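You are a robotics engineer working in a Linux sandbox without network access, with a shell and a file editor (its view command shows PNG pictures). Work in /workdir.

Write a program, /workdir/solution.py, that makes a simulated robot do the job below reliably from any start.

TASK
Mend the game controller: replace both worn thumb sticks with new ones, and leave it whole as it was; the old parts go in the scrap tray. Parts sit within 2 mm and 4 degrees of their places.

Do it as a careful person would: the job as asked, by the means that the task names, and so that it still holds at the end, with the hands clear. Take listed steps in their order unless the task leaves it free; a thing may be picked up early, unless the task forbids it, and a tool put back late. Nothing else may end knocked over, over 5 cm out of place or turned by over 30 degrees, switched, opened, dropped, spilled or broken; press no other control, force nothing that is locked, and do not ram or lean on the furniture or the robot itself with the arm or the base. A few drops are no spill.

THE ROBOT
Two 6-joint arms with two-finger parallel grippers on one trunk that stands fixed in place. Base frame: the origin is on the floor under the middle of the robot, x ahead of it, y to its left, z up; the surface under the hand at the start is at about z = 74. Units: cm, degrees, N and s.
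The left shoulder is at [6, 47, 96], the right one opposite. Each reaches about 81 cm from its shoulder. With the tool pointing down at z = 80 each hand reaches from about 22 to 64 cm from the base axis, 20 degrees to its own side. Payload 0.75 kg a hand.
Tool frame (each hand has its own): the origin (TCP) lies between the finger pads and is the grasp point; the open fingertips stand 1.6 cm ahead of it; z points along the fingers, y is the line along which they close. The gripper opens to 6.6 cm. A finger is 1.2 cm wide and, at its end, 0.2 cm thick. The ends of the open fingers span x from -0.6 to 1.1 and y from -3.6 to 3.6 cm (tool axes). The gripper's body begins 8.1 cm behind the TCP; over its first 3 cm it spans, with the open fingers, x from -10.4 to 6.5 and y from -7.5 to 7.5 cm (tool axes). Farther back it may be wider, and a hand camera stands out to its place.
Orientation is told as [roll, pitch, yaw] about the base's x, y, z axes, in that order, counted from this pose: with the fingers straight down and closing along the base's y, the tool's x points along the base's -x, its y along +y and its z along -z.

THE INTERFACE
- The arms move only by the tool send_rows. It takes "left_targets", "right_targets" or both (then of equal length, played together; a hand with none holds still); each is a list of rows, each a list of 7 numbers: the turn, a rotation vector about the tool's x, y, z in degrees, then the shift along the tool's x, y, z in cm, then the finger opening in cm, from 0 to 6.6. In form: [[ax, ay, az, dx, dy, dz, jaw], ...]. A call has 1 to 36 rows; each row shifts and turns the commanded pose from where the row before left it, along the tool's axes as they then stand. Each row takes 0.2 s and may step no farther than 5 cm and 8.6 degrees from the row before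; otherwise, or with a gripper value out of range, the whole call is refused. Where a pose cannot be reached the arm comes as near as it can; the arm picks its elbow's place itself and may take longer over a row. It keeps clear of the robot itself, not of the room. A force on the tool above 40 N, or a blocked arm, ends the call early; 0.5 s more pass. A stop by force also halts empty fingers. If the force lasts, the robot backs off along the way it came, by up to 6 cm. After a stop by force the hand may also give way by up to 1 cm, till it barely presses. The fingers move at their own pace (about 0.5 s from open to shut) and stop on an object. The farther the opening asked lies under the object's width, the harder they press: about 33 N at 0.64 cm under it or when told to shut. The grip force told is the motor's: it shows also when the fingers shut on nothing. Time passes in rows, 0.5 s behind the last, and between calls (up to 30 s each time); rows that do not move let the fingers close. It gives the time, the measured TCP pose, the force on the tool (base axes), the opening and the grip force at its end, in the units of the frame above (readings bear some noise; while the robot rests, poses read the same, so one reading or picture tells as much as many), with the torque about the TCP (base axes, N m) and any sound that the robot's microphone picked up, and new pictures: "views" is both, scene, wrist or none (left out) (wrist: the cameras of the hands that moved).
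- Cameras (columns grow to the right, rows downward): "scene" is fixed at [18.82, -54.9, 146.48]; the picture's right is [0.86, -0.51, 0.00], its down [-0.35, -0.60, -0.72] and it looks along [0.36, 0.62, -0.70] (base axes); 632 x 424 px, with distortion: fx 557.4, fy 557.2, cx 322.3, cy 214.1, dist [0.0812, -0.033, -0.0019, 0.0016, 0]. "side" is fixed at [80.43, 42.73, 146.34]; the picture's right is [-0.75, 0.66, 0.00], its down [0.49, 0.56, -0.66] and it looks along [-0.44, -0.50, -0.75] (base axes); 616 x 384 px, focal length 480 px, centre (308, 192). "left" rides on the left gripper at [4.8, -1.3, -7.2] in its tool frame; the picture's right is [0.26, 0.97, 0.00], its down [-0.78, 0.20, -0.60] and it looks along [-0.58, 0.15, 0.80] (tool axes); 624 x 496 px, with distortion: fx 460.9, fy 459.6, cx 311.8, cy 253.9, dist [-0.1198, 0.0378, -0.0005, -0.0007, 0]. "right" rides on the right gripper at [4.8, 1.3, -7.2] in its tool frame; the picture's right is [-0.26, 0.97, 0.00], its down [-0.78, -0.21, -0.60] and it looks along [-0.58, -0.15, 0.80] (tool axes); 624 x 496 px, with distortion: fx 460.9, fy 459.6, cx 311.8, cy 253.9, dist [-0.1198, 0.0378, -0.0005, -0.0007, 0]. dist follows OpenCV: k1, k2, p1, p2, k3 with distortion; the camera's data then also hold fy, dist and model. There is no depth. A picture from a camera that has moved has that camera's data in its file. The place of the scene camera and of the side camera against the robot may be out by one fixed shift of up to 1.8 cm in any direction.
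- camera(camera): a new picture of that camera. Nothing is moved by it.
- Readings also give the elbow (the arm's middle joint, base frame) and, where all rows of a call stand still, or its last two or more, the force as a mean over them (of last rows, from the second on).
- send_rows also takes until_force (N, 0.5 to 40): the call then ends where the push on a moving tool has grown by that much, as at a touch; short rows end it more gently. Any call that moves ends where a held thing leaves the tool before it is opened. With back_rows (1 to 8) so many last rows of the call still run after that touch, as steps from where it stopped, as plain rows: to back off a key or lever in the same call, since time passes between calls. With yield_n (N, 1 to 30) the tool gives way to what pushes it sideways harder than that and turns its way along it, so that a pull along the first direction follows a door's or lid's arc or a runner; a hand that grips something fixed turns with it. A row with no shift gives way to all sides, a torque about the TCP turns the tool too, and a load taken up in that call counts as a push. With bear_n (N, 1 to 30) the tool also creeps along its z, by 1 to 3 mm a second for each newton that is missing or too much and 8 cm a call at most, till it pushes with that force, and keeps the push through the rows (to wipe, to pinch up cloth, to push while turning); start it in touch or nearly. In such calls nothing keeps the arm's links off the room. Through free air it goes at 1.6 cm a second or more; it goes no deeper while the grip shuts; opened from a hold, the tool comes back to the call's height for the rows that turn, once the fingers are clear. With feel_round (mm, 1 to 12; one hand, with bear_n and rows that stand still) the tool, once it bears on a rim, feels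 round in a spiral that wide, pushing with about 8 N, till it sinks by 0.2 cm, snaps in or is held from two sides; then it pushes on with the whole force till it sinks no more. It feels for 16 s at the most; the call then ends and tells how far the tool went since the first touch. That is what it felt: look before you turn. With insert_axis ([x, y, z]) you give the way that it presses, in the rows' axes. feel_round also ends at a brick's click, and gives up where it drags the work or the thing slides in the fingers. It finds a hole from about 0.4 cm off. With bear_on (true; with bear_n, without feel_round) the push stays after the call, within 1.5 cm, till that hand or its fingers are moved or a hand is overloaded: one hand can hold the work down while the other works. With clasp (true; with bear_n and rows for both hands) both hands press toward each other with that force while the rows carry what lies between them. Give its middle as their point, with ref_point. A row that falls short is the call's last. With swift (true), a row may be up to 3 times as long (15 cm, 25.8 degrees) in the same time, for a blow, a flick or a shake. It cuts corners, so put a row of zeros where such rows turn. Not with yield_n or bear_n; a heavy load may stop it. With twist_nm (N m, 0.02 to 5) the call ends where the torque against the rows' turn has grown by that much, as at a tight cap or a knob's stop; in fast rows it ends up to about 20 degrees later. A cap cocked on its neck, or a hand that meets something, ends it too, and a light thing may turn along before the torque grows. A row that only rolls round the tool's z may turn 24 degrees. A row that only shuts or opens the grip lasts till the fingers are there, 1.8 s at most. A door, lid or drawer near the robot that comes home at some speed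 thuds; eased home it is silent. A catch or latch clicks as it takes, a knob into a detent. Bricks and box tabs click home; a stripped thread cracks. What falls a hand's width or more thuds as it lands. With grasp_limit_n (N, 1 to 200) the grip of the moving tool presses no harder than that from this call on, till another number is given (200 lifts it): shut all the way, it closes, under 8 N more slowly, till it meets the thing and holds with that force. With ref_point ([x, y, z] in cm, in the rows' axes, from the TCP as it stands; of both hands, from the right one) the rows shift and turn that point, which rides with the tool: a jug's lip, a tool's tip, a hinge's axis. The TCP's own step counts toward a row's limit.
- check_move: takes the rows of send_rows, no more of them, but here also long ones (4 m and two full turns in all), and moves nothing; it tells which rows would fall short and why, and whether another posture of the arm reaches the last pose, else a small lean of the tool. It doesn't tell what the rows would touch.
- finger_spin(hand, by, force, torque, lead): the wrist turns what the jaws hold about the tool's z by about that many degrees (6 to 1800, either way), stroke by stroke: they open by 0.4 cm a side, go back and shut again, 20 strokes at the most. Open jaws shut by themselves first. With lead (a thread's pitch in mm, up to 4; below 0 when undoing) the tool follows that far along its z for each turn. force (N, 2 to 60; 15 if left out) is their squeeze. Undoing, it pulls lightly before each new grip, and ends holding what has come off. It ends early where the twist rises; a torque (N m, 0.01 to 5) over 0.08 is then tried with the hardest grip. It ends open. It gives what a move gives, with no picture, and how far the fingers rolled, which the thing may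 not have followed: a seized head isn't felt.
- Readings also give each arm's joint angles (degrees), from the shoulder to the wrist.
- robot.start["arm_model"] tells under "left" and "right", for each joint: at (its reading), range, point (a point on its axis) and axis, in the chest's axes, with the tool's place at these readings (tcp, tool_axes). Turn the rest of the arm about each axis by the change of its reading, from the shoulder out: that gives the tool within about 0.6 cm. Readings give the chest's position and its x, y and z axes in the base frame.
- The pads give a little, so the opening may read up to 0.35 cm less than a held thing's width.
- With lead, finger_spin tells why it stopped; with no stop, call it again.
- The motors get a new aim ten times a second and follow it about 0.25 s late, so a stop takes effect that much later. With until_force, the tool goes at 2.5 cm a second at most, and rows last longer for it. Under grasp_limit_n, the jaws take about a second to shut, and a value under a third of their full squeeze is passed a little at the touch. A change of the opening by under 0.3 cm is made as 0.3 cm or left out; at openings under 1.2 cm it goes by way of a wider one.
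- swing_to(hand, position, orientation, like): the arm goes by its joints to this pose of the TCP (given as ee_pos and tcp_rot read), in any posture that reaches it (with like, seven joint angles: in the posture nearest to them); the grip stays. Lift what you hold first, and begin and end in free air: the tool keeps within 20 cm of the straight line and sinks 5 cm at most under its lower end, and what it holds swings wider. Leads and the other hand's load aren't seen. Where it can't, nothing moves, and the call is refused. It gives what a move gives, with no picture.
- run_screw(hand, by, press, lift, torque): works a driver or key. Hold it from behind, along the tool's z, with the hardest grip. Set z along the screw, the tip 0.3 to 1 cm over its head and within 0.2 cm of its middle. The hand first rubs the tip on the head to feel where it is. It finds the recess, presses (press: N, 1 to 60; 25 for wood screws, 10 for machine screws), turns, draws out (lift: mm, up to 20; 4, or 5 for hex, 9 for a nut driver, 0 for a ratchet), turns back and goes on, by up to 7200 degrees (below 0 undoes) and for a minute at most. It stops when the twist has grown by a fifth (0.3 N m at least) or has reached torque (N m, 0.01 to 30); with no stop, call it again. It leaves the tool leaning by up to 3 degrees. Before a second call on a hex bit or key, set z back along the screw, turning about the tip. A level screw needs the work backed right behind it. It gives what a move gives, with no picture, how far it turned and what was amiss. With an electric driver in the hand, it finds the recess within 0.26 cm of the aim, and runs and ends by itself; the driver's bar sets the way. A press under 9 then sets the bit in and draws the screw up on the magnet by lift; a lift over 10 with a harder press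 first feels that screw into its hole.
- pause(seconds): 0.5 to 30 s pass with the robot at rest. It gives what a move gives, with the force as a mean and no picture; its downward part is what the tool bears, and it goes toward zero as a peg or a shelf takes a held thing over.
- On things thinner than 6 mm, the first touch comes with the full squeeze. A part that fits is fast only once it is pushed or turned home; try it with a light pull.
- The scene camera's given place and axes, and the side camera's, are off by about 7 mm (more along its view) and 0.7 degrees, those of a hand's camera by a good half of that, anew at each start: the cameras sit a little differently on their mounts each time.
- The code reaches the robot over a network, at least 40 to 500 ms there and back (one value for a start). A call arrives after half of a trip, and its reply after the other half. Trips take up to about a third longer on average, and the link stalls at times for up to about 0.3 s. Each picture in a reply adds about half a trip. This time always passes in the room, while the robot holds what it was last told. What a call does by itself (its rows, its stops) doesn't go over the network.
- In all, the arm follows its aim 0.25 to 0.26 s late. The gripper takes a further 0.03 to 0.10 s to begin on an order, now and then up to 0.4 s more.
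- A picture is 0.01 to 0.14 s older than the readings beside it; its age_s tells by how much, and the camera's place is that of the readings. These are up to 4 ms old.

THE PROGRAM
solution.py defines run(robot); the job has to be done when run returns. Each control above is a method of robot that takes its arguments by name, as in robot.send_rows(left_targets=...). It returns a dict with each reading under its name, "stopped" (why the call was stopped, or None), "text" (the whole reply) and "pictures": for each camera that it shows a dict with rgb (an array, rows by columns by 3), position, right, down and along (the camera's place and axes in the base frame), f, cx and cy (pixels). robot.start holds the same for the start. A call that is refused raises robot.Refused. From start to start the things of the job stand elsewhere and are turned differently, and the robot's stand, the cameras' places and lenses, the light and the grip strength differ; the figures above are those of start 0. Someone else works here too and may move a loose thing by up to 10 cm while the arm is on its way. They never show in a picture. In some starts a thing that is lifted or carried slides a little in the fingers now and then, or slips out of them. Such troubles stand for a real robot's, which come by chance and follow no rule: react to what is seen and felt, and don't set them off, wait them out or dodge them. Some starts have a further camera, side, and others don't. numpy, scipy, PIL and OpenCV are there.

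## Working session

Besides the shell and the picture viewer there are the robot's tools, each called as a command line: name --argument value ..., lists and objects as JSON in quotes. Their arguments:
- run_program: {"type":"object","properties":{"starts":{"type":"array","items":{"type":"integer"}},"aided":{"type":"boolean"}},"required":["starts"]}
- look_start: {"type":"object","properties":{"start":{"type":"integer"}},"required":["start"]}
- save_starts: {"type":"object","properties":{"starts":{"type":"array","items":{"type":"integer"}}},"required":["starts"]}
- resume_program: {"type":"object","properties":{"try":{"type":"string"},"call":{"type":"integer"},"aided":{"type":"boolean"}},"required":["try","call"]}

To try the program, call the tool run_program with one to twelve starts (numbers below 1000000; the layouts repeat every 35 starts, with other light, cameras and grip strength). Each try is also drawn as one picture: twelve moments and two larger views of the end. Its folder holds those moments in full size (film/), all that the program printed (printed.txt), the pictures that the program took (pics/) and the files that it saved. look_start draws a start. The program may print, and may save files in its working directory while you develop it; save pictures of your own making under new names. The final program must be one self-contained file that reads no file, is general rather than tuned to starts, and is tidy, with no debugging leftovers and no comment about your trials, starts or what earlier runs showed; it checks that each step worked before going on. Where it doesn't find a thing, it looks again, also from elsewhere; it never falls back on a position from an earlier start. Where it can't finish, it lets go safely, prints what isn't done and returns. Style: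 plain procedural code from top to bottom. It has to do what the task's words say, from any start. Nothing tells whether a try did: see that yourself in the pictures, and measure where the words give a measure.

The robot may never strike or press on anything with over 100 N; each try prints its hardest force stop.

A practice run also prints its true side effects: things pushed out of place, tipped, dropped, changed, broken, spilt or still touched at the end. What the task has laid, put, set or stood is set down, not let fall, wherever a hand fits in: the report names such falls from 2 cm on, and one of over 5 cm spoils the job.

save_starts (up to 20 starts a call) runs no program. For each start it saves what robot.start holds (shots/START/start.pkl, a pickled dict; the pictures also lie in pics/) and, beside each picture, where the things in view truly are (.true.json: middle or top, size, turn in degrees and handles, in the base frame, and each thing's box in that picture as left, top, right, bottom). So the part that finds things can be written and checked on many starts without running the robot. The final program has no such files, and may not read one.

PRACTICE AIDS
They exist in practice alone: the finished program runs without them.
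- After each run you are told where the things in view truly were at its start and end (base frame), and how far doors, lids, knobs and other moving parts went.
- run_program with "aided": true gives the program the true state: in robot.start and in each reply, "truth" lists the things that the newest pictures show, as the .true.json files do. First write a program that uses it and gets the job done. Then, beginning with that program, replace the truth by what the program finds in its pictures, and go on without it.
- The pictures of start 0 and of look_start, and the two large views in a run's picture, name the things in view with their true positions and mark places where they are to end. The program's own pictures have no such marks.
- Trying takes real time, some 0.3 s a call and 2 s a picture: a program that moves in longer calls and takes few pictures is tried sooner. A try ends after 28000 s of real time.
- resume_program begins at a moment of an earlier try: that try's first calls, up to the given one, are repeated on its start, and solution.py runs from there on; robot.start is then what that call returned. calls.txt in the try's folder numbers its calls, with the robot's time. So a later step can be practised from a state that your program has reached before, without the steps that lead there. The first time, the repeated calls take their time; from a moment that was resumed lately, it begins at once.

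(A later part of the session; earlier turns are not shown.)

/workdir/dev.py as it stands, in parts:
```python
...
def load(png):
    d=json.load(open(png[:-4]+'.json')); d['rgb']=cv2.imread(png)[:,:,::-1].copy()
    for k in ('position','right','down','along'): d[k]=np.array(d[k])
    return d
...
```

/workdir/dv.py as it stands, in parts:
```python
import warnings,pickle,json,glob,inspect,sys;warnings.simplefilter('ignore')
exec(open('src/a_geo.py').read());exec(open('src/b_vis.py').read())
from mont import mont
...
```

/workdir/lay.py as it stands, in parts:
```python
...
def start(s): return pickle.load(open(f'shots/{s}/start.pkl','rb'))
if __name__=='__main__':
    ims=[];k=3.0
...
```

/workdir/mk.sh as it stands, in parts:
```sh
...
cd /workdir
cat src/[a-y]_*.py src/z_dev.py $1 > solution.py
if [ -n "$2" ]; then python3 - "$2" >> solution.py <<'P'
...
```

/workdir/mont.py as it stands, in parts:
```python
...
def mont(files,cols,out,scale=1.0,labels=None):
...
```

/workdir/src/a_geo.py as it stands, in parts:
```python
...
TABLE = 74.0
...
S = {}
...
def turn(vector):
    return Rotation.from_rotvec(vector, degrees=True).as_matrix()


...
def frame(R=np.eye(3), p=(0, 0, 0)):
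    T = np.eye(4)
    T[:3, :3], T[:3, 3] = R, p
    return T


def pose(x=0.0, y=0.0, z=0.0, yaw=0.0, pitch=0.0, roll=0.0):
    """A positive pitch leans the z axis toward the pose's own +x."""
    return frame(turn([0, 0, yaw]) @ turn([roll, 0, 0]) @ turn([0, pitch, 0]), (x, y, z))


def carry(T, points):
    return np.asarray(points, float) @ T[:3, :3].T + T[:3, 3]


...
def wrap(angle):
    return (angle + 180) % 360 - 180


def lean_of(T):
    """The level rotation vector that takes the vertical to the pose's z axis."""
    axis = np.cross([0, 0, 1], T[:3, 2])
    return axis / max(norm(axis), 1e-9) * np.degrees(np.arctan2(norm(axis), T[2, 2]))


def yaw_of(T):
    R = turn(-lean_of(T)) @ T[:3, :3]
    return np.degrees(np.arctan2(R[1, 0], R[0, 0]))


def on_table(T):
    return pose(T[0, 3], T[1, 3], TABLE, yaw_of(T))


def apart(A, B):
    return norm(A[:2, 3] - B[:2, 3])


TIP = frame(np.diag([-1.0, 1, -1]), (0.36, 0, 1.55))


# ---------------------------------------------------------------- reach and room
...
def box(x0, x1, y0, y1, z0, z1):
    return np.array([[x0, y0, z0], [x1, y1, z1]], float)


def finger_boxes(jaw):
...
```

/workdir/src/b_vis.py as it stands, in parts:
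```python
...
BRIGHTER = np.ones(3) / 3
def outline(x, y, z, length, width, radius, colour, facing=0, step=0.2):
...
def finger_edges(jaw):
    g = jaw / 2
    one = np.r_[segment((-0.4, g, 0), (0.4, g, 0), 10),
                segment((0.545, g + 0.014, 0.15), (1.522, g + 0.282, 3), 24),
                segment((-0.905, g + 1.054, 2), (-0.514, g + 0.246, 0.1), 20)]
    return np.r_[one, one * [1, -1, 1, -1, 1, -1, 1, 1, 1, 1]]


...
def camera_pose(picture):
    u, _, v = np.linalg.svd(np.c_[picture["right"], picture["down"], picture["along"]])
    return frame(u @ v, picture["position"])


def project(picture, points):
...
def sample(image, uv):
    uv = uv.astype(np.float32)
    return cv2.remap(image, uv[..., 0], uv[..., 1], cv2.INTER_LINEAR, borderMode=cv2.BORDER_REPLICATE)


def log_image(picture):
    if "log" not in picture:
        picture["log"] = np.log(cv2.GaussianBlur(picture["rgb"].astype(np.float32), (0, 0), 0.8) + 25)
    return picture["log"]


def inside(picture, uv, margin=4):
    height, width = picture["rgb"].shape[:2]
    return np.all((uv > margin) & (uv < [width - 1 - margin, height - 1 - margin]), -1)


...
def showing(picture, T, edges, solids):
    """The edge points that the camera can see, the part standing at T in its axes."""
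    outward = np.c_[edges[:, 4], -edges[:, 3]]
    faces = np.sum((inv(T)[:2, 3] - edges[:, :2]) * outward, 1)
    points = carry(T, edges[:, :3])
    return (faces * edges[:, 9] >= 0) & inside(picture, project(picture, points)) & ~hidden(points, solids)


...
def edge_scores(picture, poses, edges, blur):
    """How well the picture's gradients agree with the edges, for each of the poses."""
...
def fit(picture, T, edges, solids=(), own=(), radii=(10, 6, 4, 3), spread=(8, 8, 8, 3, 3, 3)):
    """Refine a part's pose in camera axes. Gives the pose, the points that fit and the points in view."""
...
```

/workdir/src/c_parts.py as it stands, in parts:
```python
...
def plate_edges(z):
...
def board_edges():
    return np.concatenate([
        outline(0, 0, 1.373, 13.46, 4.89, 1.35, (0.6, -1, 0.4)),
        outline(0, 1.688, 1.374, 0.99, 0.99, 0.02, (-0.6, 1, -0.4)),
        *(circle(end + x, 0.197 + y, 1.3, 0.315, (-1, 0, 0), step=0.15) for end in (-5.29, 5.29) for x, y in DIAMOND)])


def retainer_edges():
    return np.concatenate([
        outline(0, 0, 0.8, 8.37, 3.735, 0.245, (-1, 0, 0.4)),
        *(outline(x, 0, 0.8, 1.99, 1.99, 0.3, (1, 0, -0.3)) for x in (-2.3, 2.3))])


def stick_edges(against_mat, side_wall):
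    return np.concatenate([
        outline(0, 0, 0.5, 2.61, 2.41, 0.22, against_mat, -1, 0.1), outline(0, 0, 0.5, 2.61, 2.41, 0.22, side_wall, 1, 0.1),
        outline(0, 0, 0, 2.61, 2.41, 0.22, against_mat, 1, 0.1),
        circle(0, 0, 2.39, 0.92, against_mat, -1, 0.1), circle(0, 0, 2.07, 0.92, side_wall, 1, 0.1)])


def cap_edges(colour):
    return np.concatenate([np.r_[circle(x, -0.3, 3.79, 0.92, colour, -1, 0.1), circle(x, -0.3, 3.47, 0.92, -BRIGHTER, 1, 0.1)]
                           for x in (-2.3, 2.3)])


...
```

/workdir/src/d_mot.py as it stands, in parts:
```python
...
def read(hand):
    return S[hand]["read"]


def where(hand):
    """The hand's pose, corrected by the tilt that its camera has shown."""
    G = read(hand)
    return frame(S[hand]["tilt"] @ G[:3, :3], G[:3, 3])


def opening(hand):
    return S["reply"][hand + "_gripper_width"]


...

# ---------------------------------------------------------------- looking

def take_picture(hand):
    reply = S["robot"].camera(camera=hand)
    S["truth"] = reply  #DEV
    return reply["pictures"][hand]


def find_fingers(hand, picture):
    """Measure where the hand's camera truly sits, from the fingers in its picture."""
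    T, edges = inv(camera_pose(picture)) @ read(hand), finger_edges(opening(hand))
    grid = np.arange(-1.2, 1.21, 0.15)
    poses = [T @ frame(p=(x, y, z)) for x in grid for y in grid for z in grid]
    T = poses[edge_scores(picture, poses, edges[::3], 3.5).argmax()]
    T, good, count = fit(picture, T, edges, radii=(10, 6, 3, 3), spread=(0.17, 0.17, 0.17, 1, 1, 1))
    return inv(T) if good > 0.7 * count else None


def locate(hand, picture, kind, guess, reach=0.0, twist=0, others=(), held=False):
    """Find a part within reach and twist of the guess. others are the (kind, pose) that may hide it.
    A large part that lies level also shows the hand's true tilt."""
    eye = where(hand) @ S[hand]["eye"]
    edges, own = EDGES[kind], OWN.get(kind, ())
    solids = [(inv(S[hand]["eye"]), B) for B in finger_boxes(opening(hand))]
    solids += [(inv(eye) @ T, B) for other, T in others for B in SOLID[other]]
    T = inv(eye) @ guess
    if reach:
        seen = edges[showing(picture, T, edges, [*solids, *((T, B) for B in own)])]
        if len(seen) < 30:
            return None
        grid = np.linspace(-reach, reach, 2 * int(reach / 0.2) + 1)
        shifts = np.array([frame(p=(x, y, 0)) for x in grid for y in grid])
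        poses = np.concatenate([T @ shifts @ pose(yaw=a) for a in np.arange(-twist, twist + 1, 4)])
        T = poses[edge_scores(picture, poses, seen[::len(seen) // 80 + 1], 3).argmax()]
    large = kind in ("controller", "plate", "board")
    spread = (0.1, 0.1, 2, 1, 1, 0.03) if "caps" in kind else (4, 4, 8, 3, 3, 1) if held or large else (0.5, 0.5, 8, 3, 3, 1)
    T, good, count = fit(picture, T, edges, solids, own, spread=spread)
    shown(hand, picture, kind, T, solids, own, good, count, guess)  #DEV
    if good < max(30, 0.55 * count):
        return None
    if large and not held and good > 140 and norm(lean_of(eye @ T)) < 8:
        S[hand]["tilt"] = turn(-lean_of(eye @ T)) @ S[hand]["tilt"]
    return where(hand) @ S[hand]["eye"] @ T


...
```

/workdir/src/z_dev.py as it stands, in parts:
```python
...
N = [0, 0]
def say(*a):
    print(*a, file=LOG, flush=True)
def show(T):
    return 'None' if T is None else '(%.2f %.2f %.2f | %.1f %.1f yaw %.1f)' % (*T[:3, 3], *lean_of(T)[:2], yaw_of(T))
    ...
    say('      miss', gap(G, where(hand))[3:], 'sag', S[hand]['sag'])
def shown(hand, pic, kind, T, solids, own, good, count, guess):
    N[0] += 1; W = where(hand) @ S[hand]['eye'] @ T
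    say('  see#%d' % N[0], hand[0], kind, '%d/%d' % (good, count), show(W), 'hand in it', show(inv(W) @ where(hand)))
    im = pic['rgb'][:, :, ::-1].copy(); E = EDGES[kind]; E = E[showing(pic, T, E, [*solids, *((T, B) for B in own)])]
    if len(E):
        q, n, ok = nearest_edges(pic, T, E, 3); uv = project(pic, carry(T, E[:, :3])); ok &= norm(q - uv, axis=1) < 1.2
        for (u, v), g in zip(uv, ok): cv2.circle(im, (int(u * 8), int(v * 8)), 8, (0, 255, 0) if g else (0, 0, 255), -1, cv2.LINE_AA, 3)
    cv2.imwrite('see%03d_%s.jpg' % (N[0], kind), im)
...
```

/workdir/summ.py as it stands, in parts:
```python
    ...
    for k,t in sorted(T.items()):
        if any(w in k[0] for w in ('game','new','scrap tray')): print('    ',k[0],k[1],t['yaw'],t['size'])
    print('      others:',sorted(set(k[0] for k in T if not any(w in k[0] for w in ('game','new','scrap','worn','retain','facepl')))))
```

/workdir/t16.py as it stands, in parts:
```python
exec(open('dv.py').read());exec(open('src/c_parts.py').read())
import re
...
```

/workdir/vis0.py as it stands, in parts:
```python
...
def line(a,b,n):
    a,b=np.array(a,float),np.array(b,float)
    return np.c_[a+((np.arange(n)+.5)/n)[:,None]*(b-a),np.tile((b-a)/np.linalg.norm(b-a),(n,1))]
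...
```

View /workdir/v/a.png

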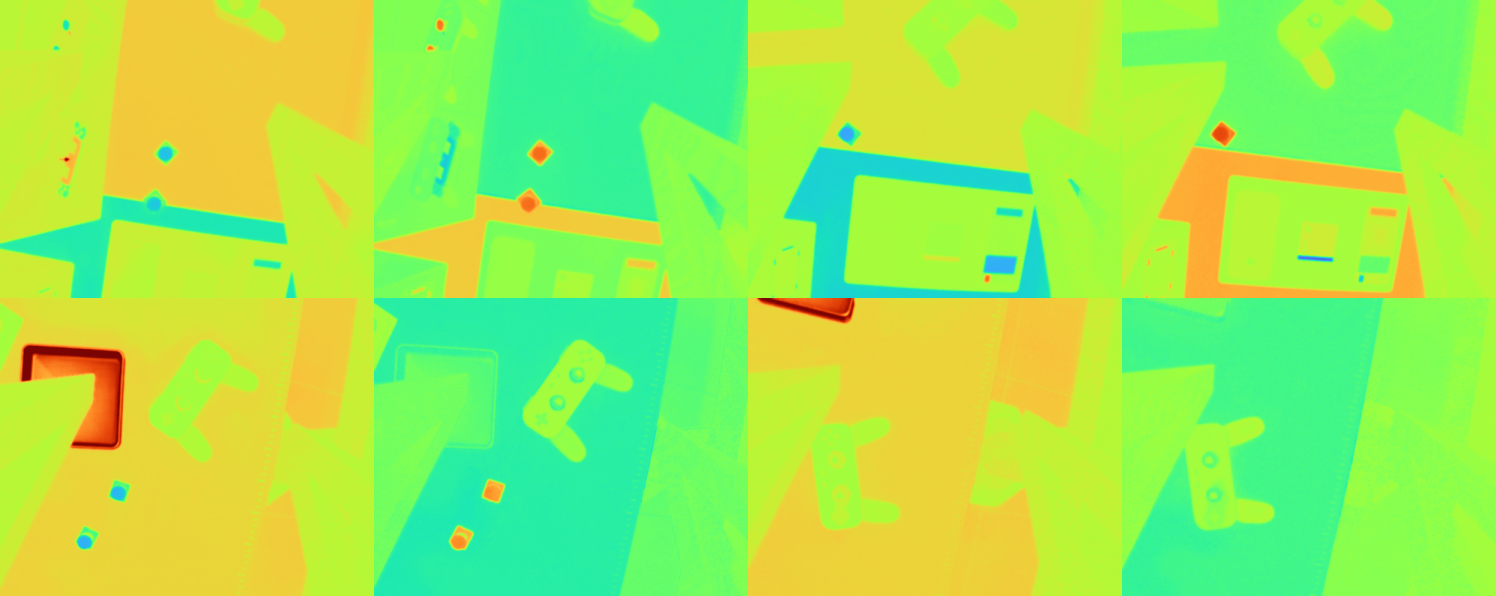

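```bash
cd /workdir && python3 - <<'P'
s=open('src/d_mot.py').read()
a=s.index('# ---------------------------------------------------------------- looking')
s=s[:a].rstrip()+'\n'
s=s.replace('''def where(hand):
    """The hand's pose, corrected by the tilt that its camera has shown."""
    G = read(hand)
''','''def where(hand, G=None):
    """The hand's pose, corrected by the tilt that its camera has shown."""
    G = read(hand) if G is None else G
''')
open('src/d_mot.py','w').write(s)
s=open('src/a_geo.py').read()
s=s.replace('''def lean_of(T):
    """The level rotation vector that takes the vertical to the pose's z axis."""
    axis = np.cross([0, 0, 1], T[:3, 2])
    return axis / max(norm(axis), 1e-9) * np.degrees(np.arctan2(norm(axis), T[2, 2]))
''','''def lean_to(v):
    """The level rotation vector that takes the vertical to v."""
    axis = np.cross([0, 0, 1], v)
    return axis / max(norm(axis), 1e-9) * np.degrees(np.arctan2(norm(axis), v[2]))


def lean_of(T):
    return lean_to(T[:3, 2])
''')
s=s.replace('''def on_table(T):
    return pose(T[0, 3], T[1, 3], TABLE, yaw_of(T))
''','''def level(T, z):
    return pose(T[0, 3], T[1, 3], z, yaw_of(T))
''')
s=s.replace('''def apart(A, B):
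    return norm(A[:2, 3] - B[:2, 3])
''','''def apart(A, B):
    return norm(A[:2, 3] - B[:2, 3])


def twisted(A, B):
    return abs(wrap(yaw_of(A) - yaw_of(B)))
''')
open('src/a_geo.py','w').write(s)
s=open('src/c_parts.py').read()
a=s.index('KNOB = ')
s=s[:a]+'''def tray_edges():
    return np.r_[outline(0, 0, 2.8, 13, 13, 1, (-1, 1, 0), -1), outline(0, 0, 0, 13, 13, 1, (-1, 1, 0), 1)]


def kind_of(name):
    return name.split()[0]


EDGES = {"controller": plate_edges(2.5), "board": board_edges(), "plate": plate_edges(1.1), "retainer": retainer_edges(),
         "new": stick_edges((0.5, 0.5, -1), (0, 0, -1)), "worn": stick_edges((1, 0, -1), (0, 0, -1)), "tray": tray_edges(),
         "caps on plate": cap_edges((-1.5, 0, 1.5)), "caps on retainer": cap_edges((1, 0, -1))}
KNOB = [box(-0.9, 0.9, -0.6, 0.6, 2.1, 2.39), box(-0.6, 0.6, -0.9, 0.9, 2.1, 2.39), box(-0.7, 0.7, -0.7, 0.7, 0.55, 1.3)]
STICK = [box(-1.3, 1.3, -1.2, 1.2, 0, 0.5), *KNOB]
OWN = {"new": KNOB, "worn": KNOB}
SOLID = {"plate": [box(-7, 7, -2.7, 2.7, 0, 1.1)], "retainer": [box(-4.2, 4.2, -1.9, 1.9, 0, 0.8)], "new": STICK, "worn": STICK,
         "controller": [box(-7, 7, -2.7, 3.1, 0, 2.6), box(-7.4, -3.6, -7.9, -2.7, 0, 2.2), box(3.6, 7.4, -7.9, -2.7, 0, 2.2),
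                        box(-3.3, 3.3, -1.3, 0.7, 2.6, 3.8)],
         "tray": [box(-6.5, 6.5, -6.5, 6.5, 0, 2.8)]}

# How a part stands out from the mat: colour weights, the height of that colour, its least and
# greatest extent, and the turns that its outline leaves open.
PATCH = {"controller": ((0, 0, 1), 2.5, (4.5, 12), (7, 16), (0, 180)), "plate": ((0, 0, 1), 1.1, (4.5, 12), (7, 16), (0, 180)),
         "retainer": ((0.5, 0, -0.5), 0.8, (3, 7), (5, 10), (0,)), "tray": ((0.5, -0.5, 0), 2, (11, 11), (16, 16), (0,)),
         "new": ((0, -0.7, 0.7), 1, (1.6, 1.6), (3.8, 5), (0, 90)), "worn": ((-0.6, 0, 0), 0.5, (1.8, 2), (3.8, 5), (0, 90))}
'''
open('src/c_parts.py','w').write(s)
open('src/e_look.py','w').write('''

# ---------------------------------------------------------------- looking

CELL = 0.25
GRID = np.stack(np.meshgrid(np.arange(14, 84, CELL), np.arange(-44, 52, CELL), TABLE, indexing="ij"), -1)[:, :, 0]


def take_picture(hand):
    reply = S["robot"].camera(camera=hand)
    S["truth"] = reply  #DEV
    return dict(reply["pictures"][hand], hand=hand, read=read(hand), jaw=opening(hand))


def eye_of(picture):
    return where(picture["hand"], picture["read"]) @ S[picture["hand"]]["eye"]


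def find_fingers(picture):
    """Measure where a hand's camera truly sits, from the fingers in its picture."""
    T, edges = inv(camera_pose(picture)) @ picture["read"], finger_edges(picture["jaw"])
    grid = np.arange(-1.2, 1.21, 0.15)
    poses = [T @ frame(p=(x, y, z)) for x in grid for y in grid for z in grid]
    T = poses[edge_scores(picture, poses, edges[::3], 3.5).argmax()]
    T, good, count = fit(picture, T, edges, radii=(10, 6, 3, 3), spread=(0.17, 0.17, 0.17, 1, 1, 1))
    say("FINGERS", good, count, inv(T)[:3, 3])  #DEV
    return inv(T), good / max(count, 1)


def locate(picture, kind, guess, reach=0.0, twist=0, turns=(0,), others=(), held=False):
    """Find a part within reach and twist of the guess, or of one of its turns. others are the
    (kind, pose) that may hide it. A large part that lies level also shows the hand's true tilt."""
    arm, eye = S[picture["hand"]], eye_of(picture)
    edges, own = EDGES[kind], OWN.get(kind, ())
    solids = [(inv(arm["eye"]), B) for B in finger_boxes(picture["jaw"])]
    solids += [(inv(eye) @ T, B) for other, T in others for B in SOLID[other]]
    large = kind in ("controller", "plate", "board", "tray")
    spread = (0.1, 0.1, 2, 1, 1, 0.03) if "caps" in kind else (4, 4, 8, 3, 3, 1) if held or large else (0.5, 0.5, 8, 3, 3, 1)
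    fits = []
    for T in (inv(eye) @ guess @ pose(yaw=a) for a in turns):
        seen = edges[showing(picture, T, edges, [*solids, *((T, B) for B in own)])]
        if reach and len(seen) >= 30:
            grid = np.linspace(-reach, reach, 2 * int(reach / 0.2) + 1)
            shifts = np.array([frame(p=(x, y, 0)) for x in grid for y in grid])
            poses = np.concatenate([T @ shifts @ pose(yaw=a) for a in np.arange(-twist, twist + 1, 4)])
            T = poses[edge_scores(picture, poses, seen[::len(seen) // 80 + 1], 3).argmax()]
        fits.append(fit(picture, T, edges, solids, own, spread=spread))
    T, good, count = max(fits, key=lambda f: f[1] / max(f[2], 50))
    shown(picture, kind, T, solids, own, fits)  #DEV
    if good < max(30, 0.55 * count):
        return None
    if large and not held and good > 140 and norm(lean_of(eye @ T)) < 8:
        arm["tilt"] = turn(-lean_of(eye @ T)) @ arm["tilt"]
    return eye_of(picture) @ T


def look(picture, kind, guess, reach=0.4, twist=0, **options):
    """Find a part near the guess, searching wider if need be. Gives None if it is not there."""
    T = locate(picture, kind, guess, reach, twist, **options)
    return locate(picture, kind, guess, reach + 1.4, twist + 8, **options) if T is None else T


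def laid_flat(picture, z):
    """The picture on the grid at height z: its log colour against the mat's, and where it shows mat."""
    uv = project(picture, carry(inv(eye_of(picture)), GRID + (0, 0, z)))
    colour, shown_ = sample(log_image(picture), uv), inside(picture, uv)
    red, blue = colour[..., 0] - colour[..., 1], colour[..., 2] - colour[..., 1]
    brown = shown_ & (abs(red - 0.18) < 0.12) & (abs(blue + 0.21) < 0.14) & (colour[..., 1] > 4.5)
    if brown.sum() < 200:
        return 0 * colour, brown
    colour = (colour - np.median(colour[brown], axis=0)) * shown_[..., None]
    return colour, brown & (np.ptp(colour, axis=2) < 0.07) & (colour[..., 1] > -0.55)


def sightings(picture, kind):
    """All parts of a kind that the picture shows lying on the table."""
    weights, z, least, most, turns = PATCH[kind]
    colour, mat = laid_flat(picture, z)
    ground, tried, found = mat | (colour[..., 2] - colour[..., 1] > 0.3), [], []
    for threshold in np.arange(0.1, 0.6, 0.06):
        mask = (colour @ weights > threshold).astype(np.uint8)
        for contour in cv2.findContours(mask, cv2.RETR_LIST, cv2.CHAIN_APPROX_SIMPLE)[0]:
            middle, sides, angle = cv2.minAreaRect(contour[:, :, ::-1].copy())
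            size = np.sort(sides) * CELL
            guess = pose(*GRID[0, 0, :2] + np.array(middle) * CELL, TABLE, angle + 90 * (sides[0] < sides[1]))
            if np.any(size < least) or np.any(size > most) or any(apart(guess, T) < 1 for T in tried):
                continue
            tried.append(guess)
            ring = carry(guess, outline(0, 0, 0, *size[::-1] + 3, 1, BRIGHTER)[:, :3])
            if ground[cells(ring)].mean() > 0.3:
                T = locate(picture, kind, guess, 0.8, 44 if 90 in turns else 4, turns)
                if T is not None and all(apart(T, other) > 2 for other in found):
                    found.append(T)
    return found


def cells(points):
    return tuple(np.clip(np.round((points[:, :2] - GRID[0, 0, :2]) / CELL), 0, np.array(GRID.shape[:2]) - 1).astype(int).T)
'''.replace('shown_','visible'))
s=open('src/z_dev.py').read()
a=s.index('def shown('); b=s.index('    im = pic')
s=s[:a]+'''def shown(pic, kind, T, solids, own, fits):
    N[0] += 1; W = eye_of(pic) @ T
    say('  see#%d' % N[0], pic['hand'][0], kind, *['%d/%d' % f[1:] for f in fits], show(W), 'hand in it', show(inv(W) @ where(pic['hand'], pic['read'])))
    if S.get('quiet'): return
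'''+s[b:]
open('src/z_dev.py','w').write(s)
P
cat > t18.py <<'P'
exec(open('dv.py').read())
for f in ('c_parts','d_mot','e_look','z_dev'): exec(open(f'src/{f}.py').read())
import time
LOG=open('log.txt','w');S['quiet']=1;ims=[]
def pics(f):
    out=[];truth={}
    for h,p,G,eye,t in pickle.load(open(f,'rb')):
        for x in t or []:
            if 'centre' in x: truth[(x['name'],round(x['centre'][0]),round(x['centre'][1]))]=x
        if h=='scene':continue
        S[h]=dict(tilt=np.eye(3),eye=eye);out.append(dict(p,hand=h,read=G,jaw=6.59))
    return out,list(truth.values())
NAME={'controller':'controller faceplate','tray':'scrap tray','new':'new thumb stick'}
if __name__=='__main__':
  for f in sorted(glob.glob(sys.argv[1])):
    P,truth=pics(f);line=[];t0=time.time();say(f)
    for kind in NAME:
        line.append(kind.upper())
        for p in P:
            for T in sightings(p,kind):
                t=min((t for t in truth if t['name']==NAME[kind]),key=lambda t:norm(T[:2,3]-t['centre'][:2]));m={'tray':90,'new':180}.get(kind,360)
                line.append('%s(%.1f %.1f %.1f %d)'%(p['hand'][0],*(T[:2,3]-t['centre'][:2]),T[2,3]-74,(yaw_of(T)-t['yaw']+m/2)%m-m/2))
    print(f[9:17],*line,'%.0fs'%(time.time()-t0))
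    M=np.any([laid_flat(p,0)[1] for p in P if p['hand']=='left'],0);ims.append(np.repeat(M[::-1,::-1,None],3,2).astype(np.uint8)*200)
  mont(ims,4,'v/a.png',0.8)
P
python3 t18.py 'runs/026*/survey.pkl'
```

```text
start119 CONTROLLER l(-0.2 -0.7 -0.6 -3) l(-0.1 -0.7 -1.0 -2) l(-0.3 -0.0 -0.7 -2) TRAY NEW l(-4.0 0.9 -0.7 -3) l(-0.9 -0.1 -0.2 -3) 3s
start143 CONTROLLER l(-0.0 -0.7 0.3 0) r(0.5 0.2 0.4 0) TRAY l(0.0 -2.0 -0.5 0) r(0.8 0.7 -1.1 -2) NEW l(-0.3 -2.5 0.2 0) l(-0.2 -2.2 -0.1 0) l(-0.2 -2.3 0.4 0) l(-0.3 -2.2 -0.5 0) l(-0.2 -2.2 0.3 0) l(-0.2 -2.3 -0.9 0) l(-0.1 -2.2 -0.6 1) 2s
start43/ CONTROLLER l(1.0 -0.0 1.1 2) r(0.2 0.2 0.3 0) TRAY r(0.5 -1.9 0.9 0) r(0.6 -0.0 -1.7 0) NEW l(0.8 -1.8 0.8 2) l(0.1 -0.9 0.5 2) l(-0.2 -1.0 0.3 2) l(-0.5 -0.0 -0.1 3) l(-0.8 0.2 -0.7 3) 3s
start46/ CONTROLLER l(0.5 -0.7 0.1 1) r(0.1 0.2 -0.4 0) TRAY r(-0.1 0.0 -0.5 0) r(-0.3 -0.1 -0.4 0) NEW l(-0.8 -2.2 -0.1 1) l(-0.5 -1.3 -0.1 1) l(0.3 -1.1 -0.3 1) l(-0.3 -0.9 -0.2 1) l(0.4 -0.5 -0.3 1) l(-0.2 -0.6 -0.9 2) r(0.1 0.1 -0.5 0) 3s
start48/ CONTROLLER l(-0.5 -0.8 0.7 -6) TRAY r(0.1 -0.2 -0.3 -4) NEW l(-1.3 0.8 -0.1 -6) l(-0.0 0.2 -0.0 -6) l(-0.1 1.3 0.1 -6) l(1.3 0.6 0.2 -5) l(1.3 1.6 0.2 -5) 2s
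start59/ CONTROLLER l(2.0 -0.4 1.2 4) l(0.4 -1.2 1.1 4) l(1.3 -1.2 0.5 4) TRAY l(2.6 -1.5 0.3 3) r(0.8 -1.9 -0.9 5) r(-3.9 -0.5 0.2 5) NEW l(3.1 0.4 0.9 2) l(2.0 0.1 1.1 4) l(3.2 -0.3 1.3 4) l(1.2 -0.1 0.4 4) l(2.0 -0.4 1.2 4) l(0.2 -0.2 0.0 4) r(-3.0 0.4 -0.5 5) 3s
start90/ CONTROLLER l(0.6 0.1 -0.1 1) l(0.4 0.8 0.9 1) TRAY l(-0.0 -0.4 0.3 0) r(-0.0 0.1 -0.8 0) r(-0.0 3.2 0.6 1) NEW l(-0.2 -1.0 0.1 0) l(-0.2 -0.5 0.4 0) l(-0.1 -0.4 0.3 0) l(-0.3 -0.4 0.4 0) l(-0.2 -0.2 0.4 0) l(-0.4 -0.1 -0.3 0) r(-0.2 3.7 0.6 1) 2s
start95/ CONTROLLER l(0.5 -1.2 0.0 0) l(-1.2 0.2 -0.3 0) TRAY r(-1.1 0.5 -0.9 0) NEW 1s
```

View /workdir/v/a.png

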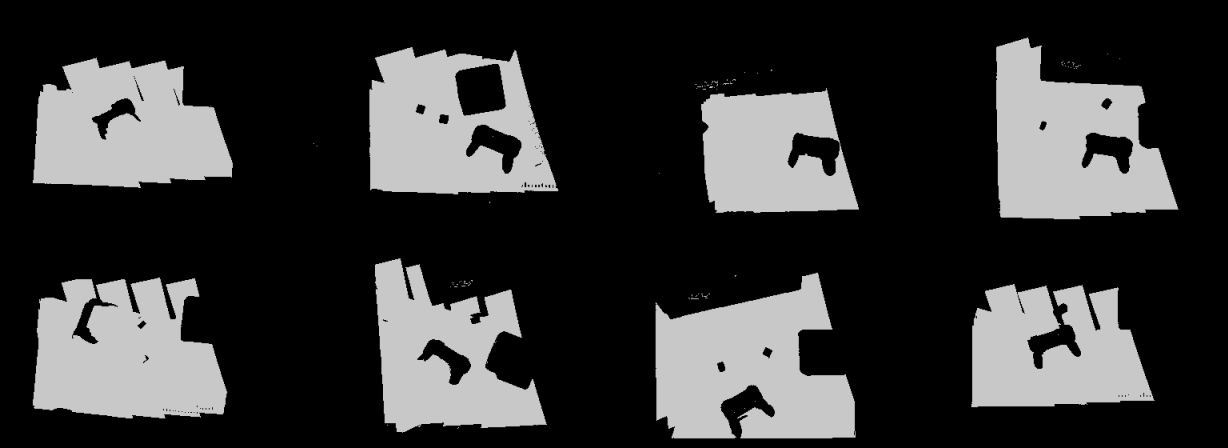

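```bash
cd /workdir && ls && cat mk.sh && cat src/a_geo.py src/b_vis.py
```

```text
ba.py
dev.py
dv.py
e1.py
e10.py
e11.py
e12.py
e13.py
e14.py
e2.py
e3.py
e4.py
e5.py
e6.py
e7.py
e8.py
e9.py
lay.py
lib11.py
log.txt
mk.sh
mont.py
mot0.py
pics
runs
shots
solution.py
src
start0
summ.py
t1.py
t10.py
t11.py
t12.py
t13.py
t14.py
t15.py
t16.py
t17.py
t18.py
t2.py
t3.py
t4.py
t5.py
t6.py
t7.py
t8.py
t9.py
v
vis0.py
#!/bin/bash
# mk.sh main.py [state.pkl] : dev build
cd /workdir
cat src/[a-y]_*.py src/z_dev.py $1 > solution.py
if [ -n "$2" ]; then python3 - "$2" >> solution.py <<'P'
import sys,pickle,base64
s,k=pickle.load(open(sys.argv[1],'rb'));s.pop('log',None)
print('BLOB=%r'%base64.b64encode(pickle.dumps((s,k))))
P
fi
python3 -c "import solution"
"""Replace both thumb sticks of the game controller.

The left hand works while the right hand holds the controller by a handle. Every part is
found by fitting its edges in the hand cameras. A hand's pose is that of the point between
its fingertips, with z up along the hand and y along the closing line. Units: cm, degrees, N.
"""
import cv2
import numpy as np
from numpy.linalg import inv, norm
from scipy.spatial.transform import Rotation

TABLE = 74.0
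HANDS = ("left", "right")
SHOULDER = {"left": np.array([6.0, 47, 96]), "right": np.array([6.0, -47, 96])}
S = {}


class Trouble(Exception):
    """A step could not be done."""


# ---------------------------------------------------------------- geometry

def turn(vector):
    return Rotation.from_rotvec(vector, degrees=True).as_matrix()


def rotvec(R):
    return Rotation.from_matrix(R[:3, :3]).as_rotvec(degrees=True)


def frame(R=np.eye(3), p=(0, 0, 0)):
    T = np.eye(4)
    T[:3, :3], T[:3, 3] = R, p
    return T


def pose(x=0.0, y=0.0, z=0.0, yaw=0.0, pitch=0.0, roll=0.0):
    """A positive pitch leans the z axis toward the pose's own +x."""
    return frame(turn([0, 0, yaw]) @ turn([roll, 0, 0]) @ turn([0, pitch, 0]), (x, y, z))


def carry(T, points):
    return np.asarray(points, float) @ T[:3, :3].T + T[:3, 3]


def gap(A, B):
    """Turn and shift from A to B, in base axes."""
    return np.r_[rotvec(B[:3, :3] @ A[:3, :3].T), B[:3, 3] - A[:3, 3]]


def moved(A, d):
    return frame(turn(d[:3]) @ A[:3, :3], A[:3, 3] + d[3:])


def raised(A, dz):
    return pose(z=dz) @ A


def wrap(angle):
    return (angle + 180) % 360 - 180


def lean_to(v):
    """The level rotation vector that takes the vertical to v."""
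    axis = np.cross([0, 0, 1], v)
    return axis / max(norm(axis), 1e-9) * np.degrees(np.arctan2(norm(axis), v[2]))


def lean_of(T):
    return lean_to(T[:3, 2])


def yaw_of(T):
    R = turn(-lean_of(T)) @ T[:3, :3]
    return np.degrees(np.arctan2(R[1, 0], R[0, 0]))


def level(T, z):
    return pose(T[0, 3], T[1, 3], z, yaw_of(T))


def apart(A, B):
    return norm(A[:2, 3] - B[:2, 3])


def twisted(A, B):
    return abs(wrap(yaw_of(A) - yaw_of(B)))


TIP = frame(np.diag([-1.0, 1, -1]), (0.36, 0, 1.55))


# ---------------------------------------------------------------- reach and room

def posture(hand, G):
    """The arm at a hand pose: the span from shoulder to wrist, the six joint angles, and how
    the hand turns and shifts for one degree of each joint."""
    v = carry(G, (0.36, 0, 21.55)) - SHOULDER[hand]
    span = norm(v)
    up, out = np.array([0, 0, 1.0]), np.r_[v[:2], 0] / norm(v[:2])
    side = np.cross(up, out)
    upper, fore = 30.6, 30.0
    rise = np.arccos(min((span ** 2 + upper ** 2 - fore ** 2) / (2 * span * upper), 1)) + np.arcsin(v[2] / span)
    elbow = upper * (np.cos(rise) * out + np.sin(rise) * up)
    forearm = (v - elbow) / norm(v - elbow)
    R = np.c_[np.cross(side, forearm), side, forearm].T @ G[:3, :3] @ TIP[:3, :3]
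    roll = np.arctan(R[1, 2] / (R[0, 2] + 1e-9))
    R = turn([0, 0, -np.degrees(roll)]) @ R
    angles = np.degrees([np.arctan2(v[1], v[0]), -rise, rise - np.arcsin(forearm[2]),
                         roll, np.arctan2(R[0, 2], R[2, 2]), np.arctan2(R[1, 0], R[1, 1])])
    axes = np.array([up, side, side, forearm, turn(forearm * angles[3]) @ side, -G[:3, 2]])
    levers = G[:3, 3] - SHOULDER[hand] - [0 * v, 0 * v, elbow, v, v, v]
    return span, angles, np.c_[axes, np.radians(np.cross(axes, levers))].T


def box(x0, x1, y0, y1, z0, z1):
    return np.array([[x0, y0, z0], [x1, y1, z1]], float)


def finger_boxes(jaw):
    boxes = []
    cuts = (-0.05, 0.4, 0.9, 1.5, 2.2, 3.2, 4.5, 6.5, 9.6)
    for z0, z1 in zip(cuts, cuts[1:]):
        half, inner, outer = min(0.5 + 0.34 * z1, 3), jaw / 2 + 0.09 * min(z0, 5), jaw / 2 + 0.22 + 0.4 * z1
        boxes += [box(-half, half, inner, outer, z0, z1), box(-half, half, -outer, -inner, z0, z1)]
    return boxes


def hand_boxes(jaw):
    return [box(-2.4, 3.1, -7.5, 7.5, 9.6, 12.8), box(-6.2, -2.4, -2.4, 2.4, 7.8, 11.3),
            box(3, 10.8, -2.5, 2.5, 11.5, 16), box(-3, 3.7, -3.3, 3.3, 12.8, 25), *finger_boxes(jaw)]


def box_points(boxes, step=2.0):
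    grids = [np.meshgrid(*[np.linspace(a, b, int((b - a) / step) + 2) for a, b in B.T]) for B in boxes]
    return np.concatenate([np.stack(g, -1).reshape(-1, 3) for g in grids])


def clearance(points, obstacles):
    """Least distance from the points to a list of (pose, box); negative inside."""
    least = 99.0
    for T, B in obstacles:
        d = abs(carry(inv(T), points) - B.mean(0)) - (B[1] - B[0]) / 2
        least = min(least, np.min(norm(np.maximum(d, 0), axis=1) + np.minimum(d.max(1), 0)))
    return least


# ---------------------------------------------------------------- edge models
# An edge point is a row: place (3), direction (3), colour weights (3), facing (1). Across
# the edge, from its left to its right seen from above, the weighted log colour rises.
# Facing 1 shows only where that wall faces the camera, -1 only where it does not.

BRIGHTER = np.ones(3) / 3


def outline(x, y, z, length, width, radius, colour, facing=0, step=0.2):
    rows = []
    a, b = length / 2 - radius, width / 2 - radius
    for k, (sx, sy) in enumerate(((1, 1), (-1, 1), (-1, -1), (1, -1))):
        n = round(radius * np.pi / 2 / step)
        for t in (k + (np.arange(n) + 0.5) / max(n, 1)) * np.pi / 2:
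            rows.append([sx * a + radius * np.cos(t), sy * b + radius * np.sin(t), -np.sin(t), np.cos(t)])
        nx, ny = ((0, 1), (-1, 0), (0, -1), (1, 0))[k]
        half = b if nx else a
        n = round(2 * half / step)
        for t in ((np.arange(n) + 0.5) / max(n, 1) * 2 - 1) * half:
            rows.append([nx * length / 2 + abs(ny) * t, ny * width / 2 + abs(nx) * t, -ny, nx])
    return np.array([[x + u, y + v, z, du, dv, 0, *colour, facing] for u, v, du, dv in rows])


def circle(x, y, z, radius, colour, facing=0, step=0.2):
    return outline(x, y, z, 2 * radius, 2 * radius, radius, colour, facing, step)


def segment(a, b, n):
    a, b = np.array(a, float), np.array(b, float)
    return np.array([[*(a + t * (b - a)), *((b - a) / norm(b - a)), *BRIGHTER, 0] for t in (np.arange(n) + 0.5) / n])


def finger_edges(jaw):
    g = jaw / 2
    one = np.r_[segment((-0.4, g, 0), (0.4, g, 0), 10),
                segment((0.545, g + 0.014, 0.15), (1.522, g + 0.282, 3), 24),
                segment((-0.905, g + 1.054, 2), (-0.514, g + 0.246, 0.1), 20)]
    return np.r_[one, one * [1, -1, 1, -1, 1, -1, 1, 1, 1, 1]]


# ---------------------------------------------------------------- pictures

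def camera_pose(picture):
    u, _, v = np.linalg.svd(np.c_[picture["right"], picture["down"], picture["along"]])
    return frame(u @ v, picture["position"])


def project(picture, points):
    z = np.maximum(points[..., 2], 0.3)
    x, y = points[..., 0] / z, points[..., 1] / z
    k1, k2, p1, p2, k3 = picture.get("dist", np.zeros(5))
    r2 = np.minimum(x * x + y * y, 1.5)
    g = 1 + r2 * (k1 + r2 * (k2 + r2 * k3))
    u = x * g + 2 * p1 * x * y + p2 * (r2 + 2 * x * x)
    v = y * g + p1 * (r2 + 2 * y * y) + 2 * p2 * x * y
    return np.stack([picture["f"] * u + picture["cx"], picture.get("fy", picture["f"]) * v + picture["cy"]], -1)


def sample(image, uv):
    uv = uv.astype(np.float32)
    return cv2.remap(image, uv[..., 0], uv[..., 1], cv2.INTER_LINEAR, borderMode=cv2.BORDER_REPLICATE)


def log_image(picture):
    if "log" not in picture:
        picture["log"] = np.log(cv2.GaussianBlur(picture["rgb"].astype(np.float32), (0, 0), 0.8) + 25)
    return picture["log"]


def inside(picture, uv, margin=4):
    height, width = picture["rgb"].shape[:2]
    return np.all((uv > margin) & (uv < [width - 1 - margin, height - 1 - margin]), -1)


def hidden(points, solids):
    """Which points (camera axes) lie behind one of the (pose, box) solids."""
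    result = np.zeros(len(points), bool)
    for T, B in solids:
        eye = inv(T)[:3, 3]
        ray = carry(inv(T), points) - eye
        t = (B[:, None] - eye) / np.where(abs(ray) < 1e-9, 1e-9, ray)
        enter, leave = t.min(0).max(1), t.max(0).min(1)
        result |= (enter < leave) & (enter > 0) & (enter < 0.995) & (leave < 0.999)
    return result


def showing(picture, T, edges, solids):
    """The edge points that the camera can see, the part standing at T in its axes."""
    outward = np.c_[edges[:, 4], -edges[:, 3]]
    faces = np.sum((inv(T)[:2, 3] - edges[:, :2]) * outward, 1)
    points = carry(T, edges[:, :3])
    return (faces * edges[:, 9] >= 0) & inside(picture, project(picture, points)) & ~hidden(points, solids)


def edge_pixels(picture, poses, edges):
    """Pixel and pixel direction of each edge point, for each of the poses."""
    points = np.einsum("kij,nj->kni", poses[:, :3, :3], edges[:, :3]) + poses[:, None, :3, 3]
    uv = project(picture, points)
    along = project(picture, points + 0.01 * np.einsum("kij,nj->kni", poses[:, :3, :3], edges[:, 3:6])) - uv
    return uv, along / (norm(along, axis=2, keepdims=True) + 1e-12)


def edge_scores(picture, poses, edges, blur):
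    """How well the picture's gradients agree with the edges, for each of the poses."""
    image = cv2.GaussianBlur(log_image(picture), (0, 0), blur)
    uv, along = edge_pixels(picture, np.array(poses), edges)
    gx, gy = (np.einsum("knc,nc->kn", sample(cv2.Sobel(image, -1, *d, scale=blur / 8), uv), edges[:, 6:9])
              for d in ((1, 0), (0, 1)))
    across = gy * along[..., 0] - gx * along[..., 1]
    stray = abs(gx * along[..., 0] + gy * along[..., 1])
    return np.mean(np.clip((across - stray) / 0.1, -0.3, 1) * inside(picture, uv), 1)


def nearest_edges(picture, T, edges, radius):
    """Search across each edge point. Gives the pixel found, the normal and whether it was found."""
    uv, along = (a[0] for a in edge_pixels(picture, T[None], edges))
    normal = np.c_[-along[:, 1], along[:, 0]]
    s = np.arange(-radius - 2, radius + 3.0)
    line = uv[:, None] + s[None, :, None] * normal[:, None]
    profile = sum(np.einsum("nsc,nc->ns", sample(log_image(picture), line + o * along[:, None]), edges[:, 6:9])
                  for o in (-1.2, 0, 1.2)) / 3
    slope = (profile[:, 2:] - profile[:, :-2]) / 2
    before, middle, after = slope[:, :-2], slope[:, 1:-1], slope[:, 2:]
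    peak = (middle >= before) & (middle > after) & (middle > 0.02)
    worth = peak * np.sqrt(abs(middle)) * np.exp(-0.5 * (s[2:-2] / radius) ** 2)
    best = np.arange(len(edges)), worth.argmax(1)
    bend = np.minimum(before[best] - 2 * middle[best] + after[best], -1e-9)
    offset = s[2:-2][best[1]] + np.clip(0.5 * (before[best] - after[best]) / bend, -1, 1)
    return uv + offset[:, None] * normal, normal, worth.max(1) > 0


def fit(picture, T, edges, solids=(), own=(), radii=(10, 6, 4, 3), spread=(8, 8, 8, 3, 3, 3)):
    """Refine a part's pose in camera axes. Gives the pose, the points that fit and the points in view."""
    start, prior, good, count = T, np.diag(1 / np.array(spread, float) ** 2), 0, 0
    steps = [frame(turn(d[:3]), d[3:]) for d in 1e-4 * np.eye(6)]
    for radius in radii:
        seen = edges[showing(picture, T, edges, [*solids, *((T, B) for B in own)])]
        count = len(seen)
        if count < 8:
            return T, 0, count
        pixel, normal, found = nearest_edges(picture, T, seen, radius)
        for scale in np.maximum(radius / np.arange(1, 5), 0.6):
            miss = [np.sum((project(picture, carry(T @ D, seen[:, :3])) - pixel) * normal, 1)
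                    for D in (np.eye(4), *steps)]
            J = (np.array(miss[1:]) - miss[0]).T / 1e-4
            weight = found / (1 + (miss[0] / scale) ** 2) ** 2
            pull = prior @ gap(np.eye(4), inv(start) @ T)
            d = -np.linalg.solve(J.T @ (J * weight[:, None]) + prior, J.T @ (weight * miss[0]) + pull)
            T = T @ frame(turn(d[:3]), d[3:])
        good = int(np.sum(found & (abs(miss[0]) < 1.2)))
    return T, good, count
```

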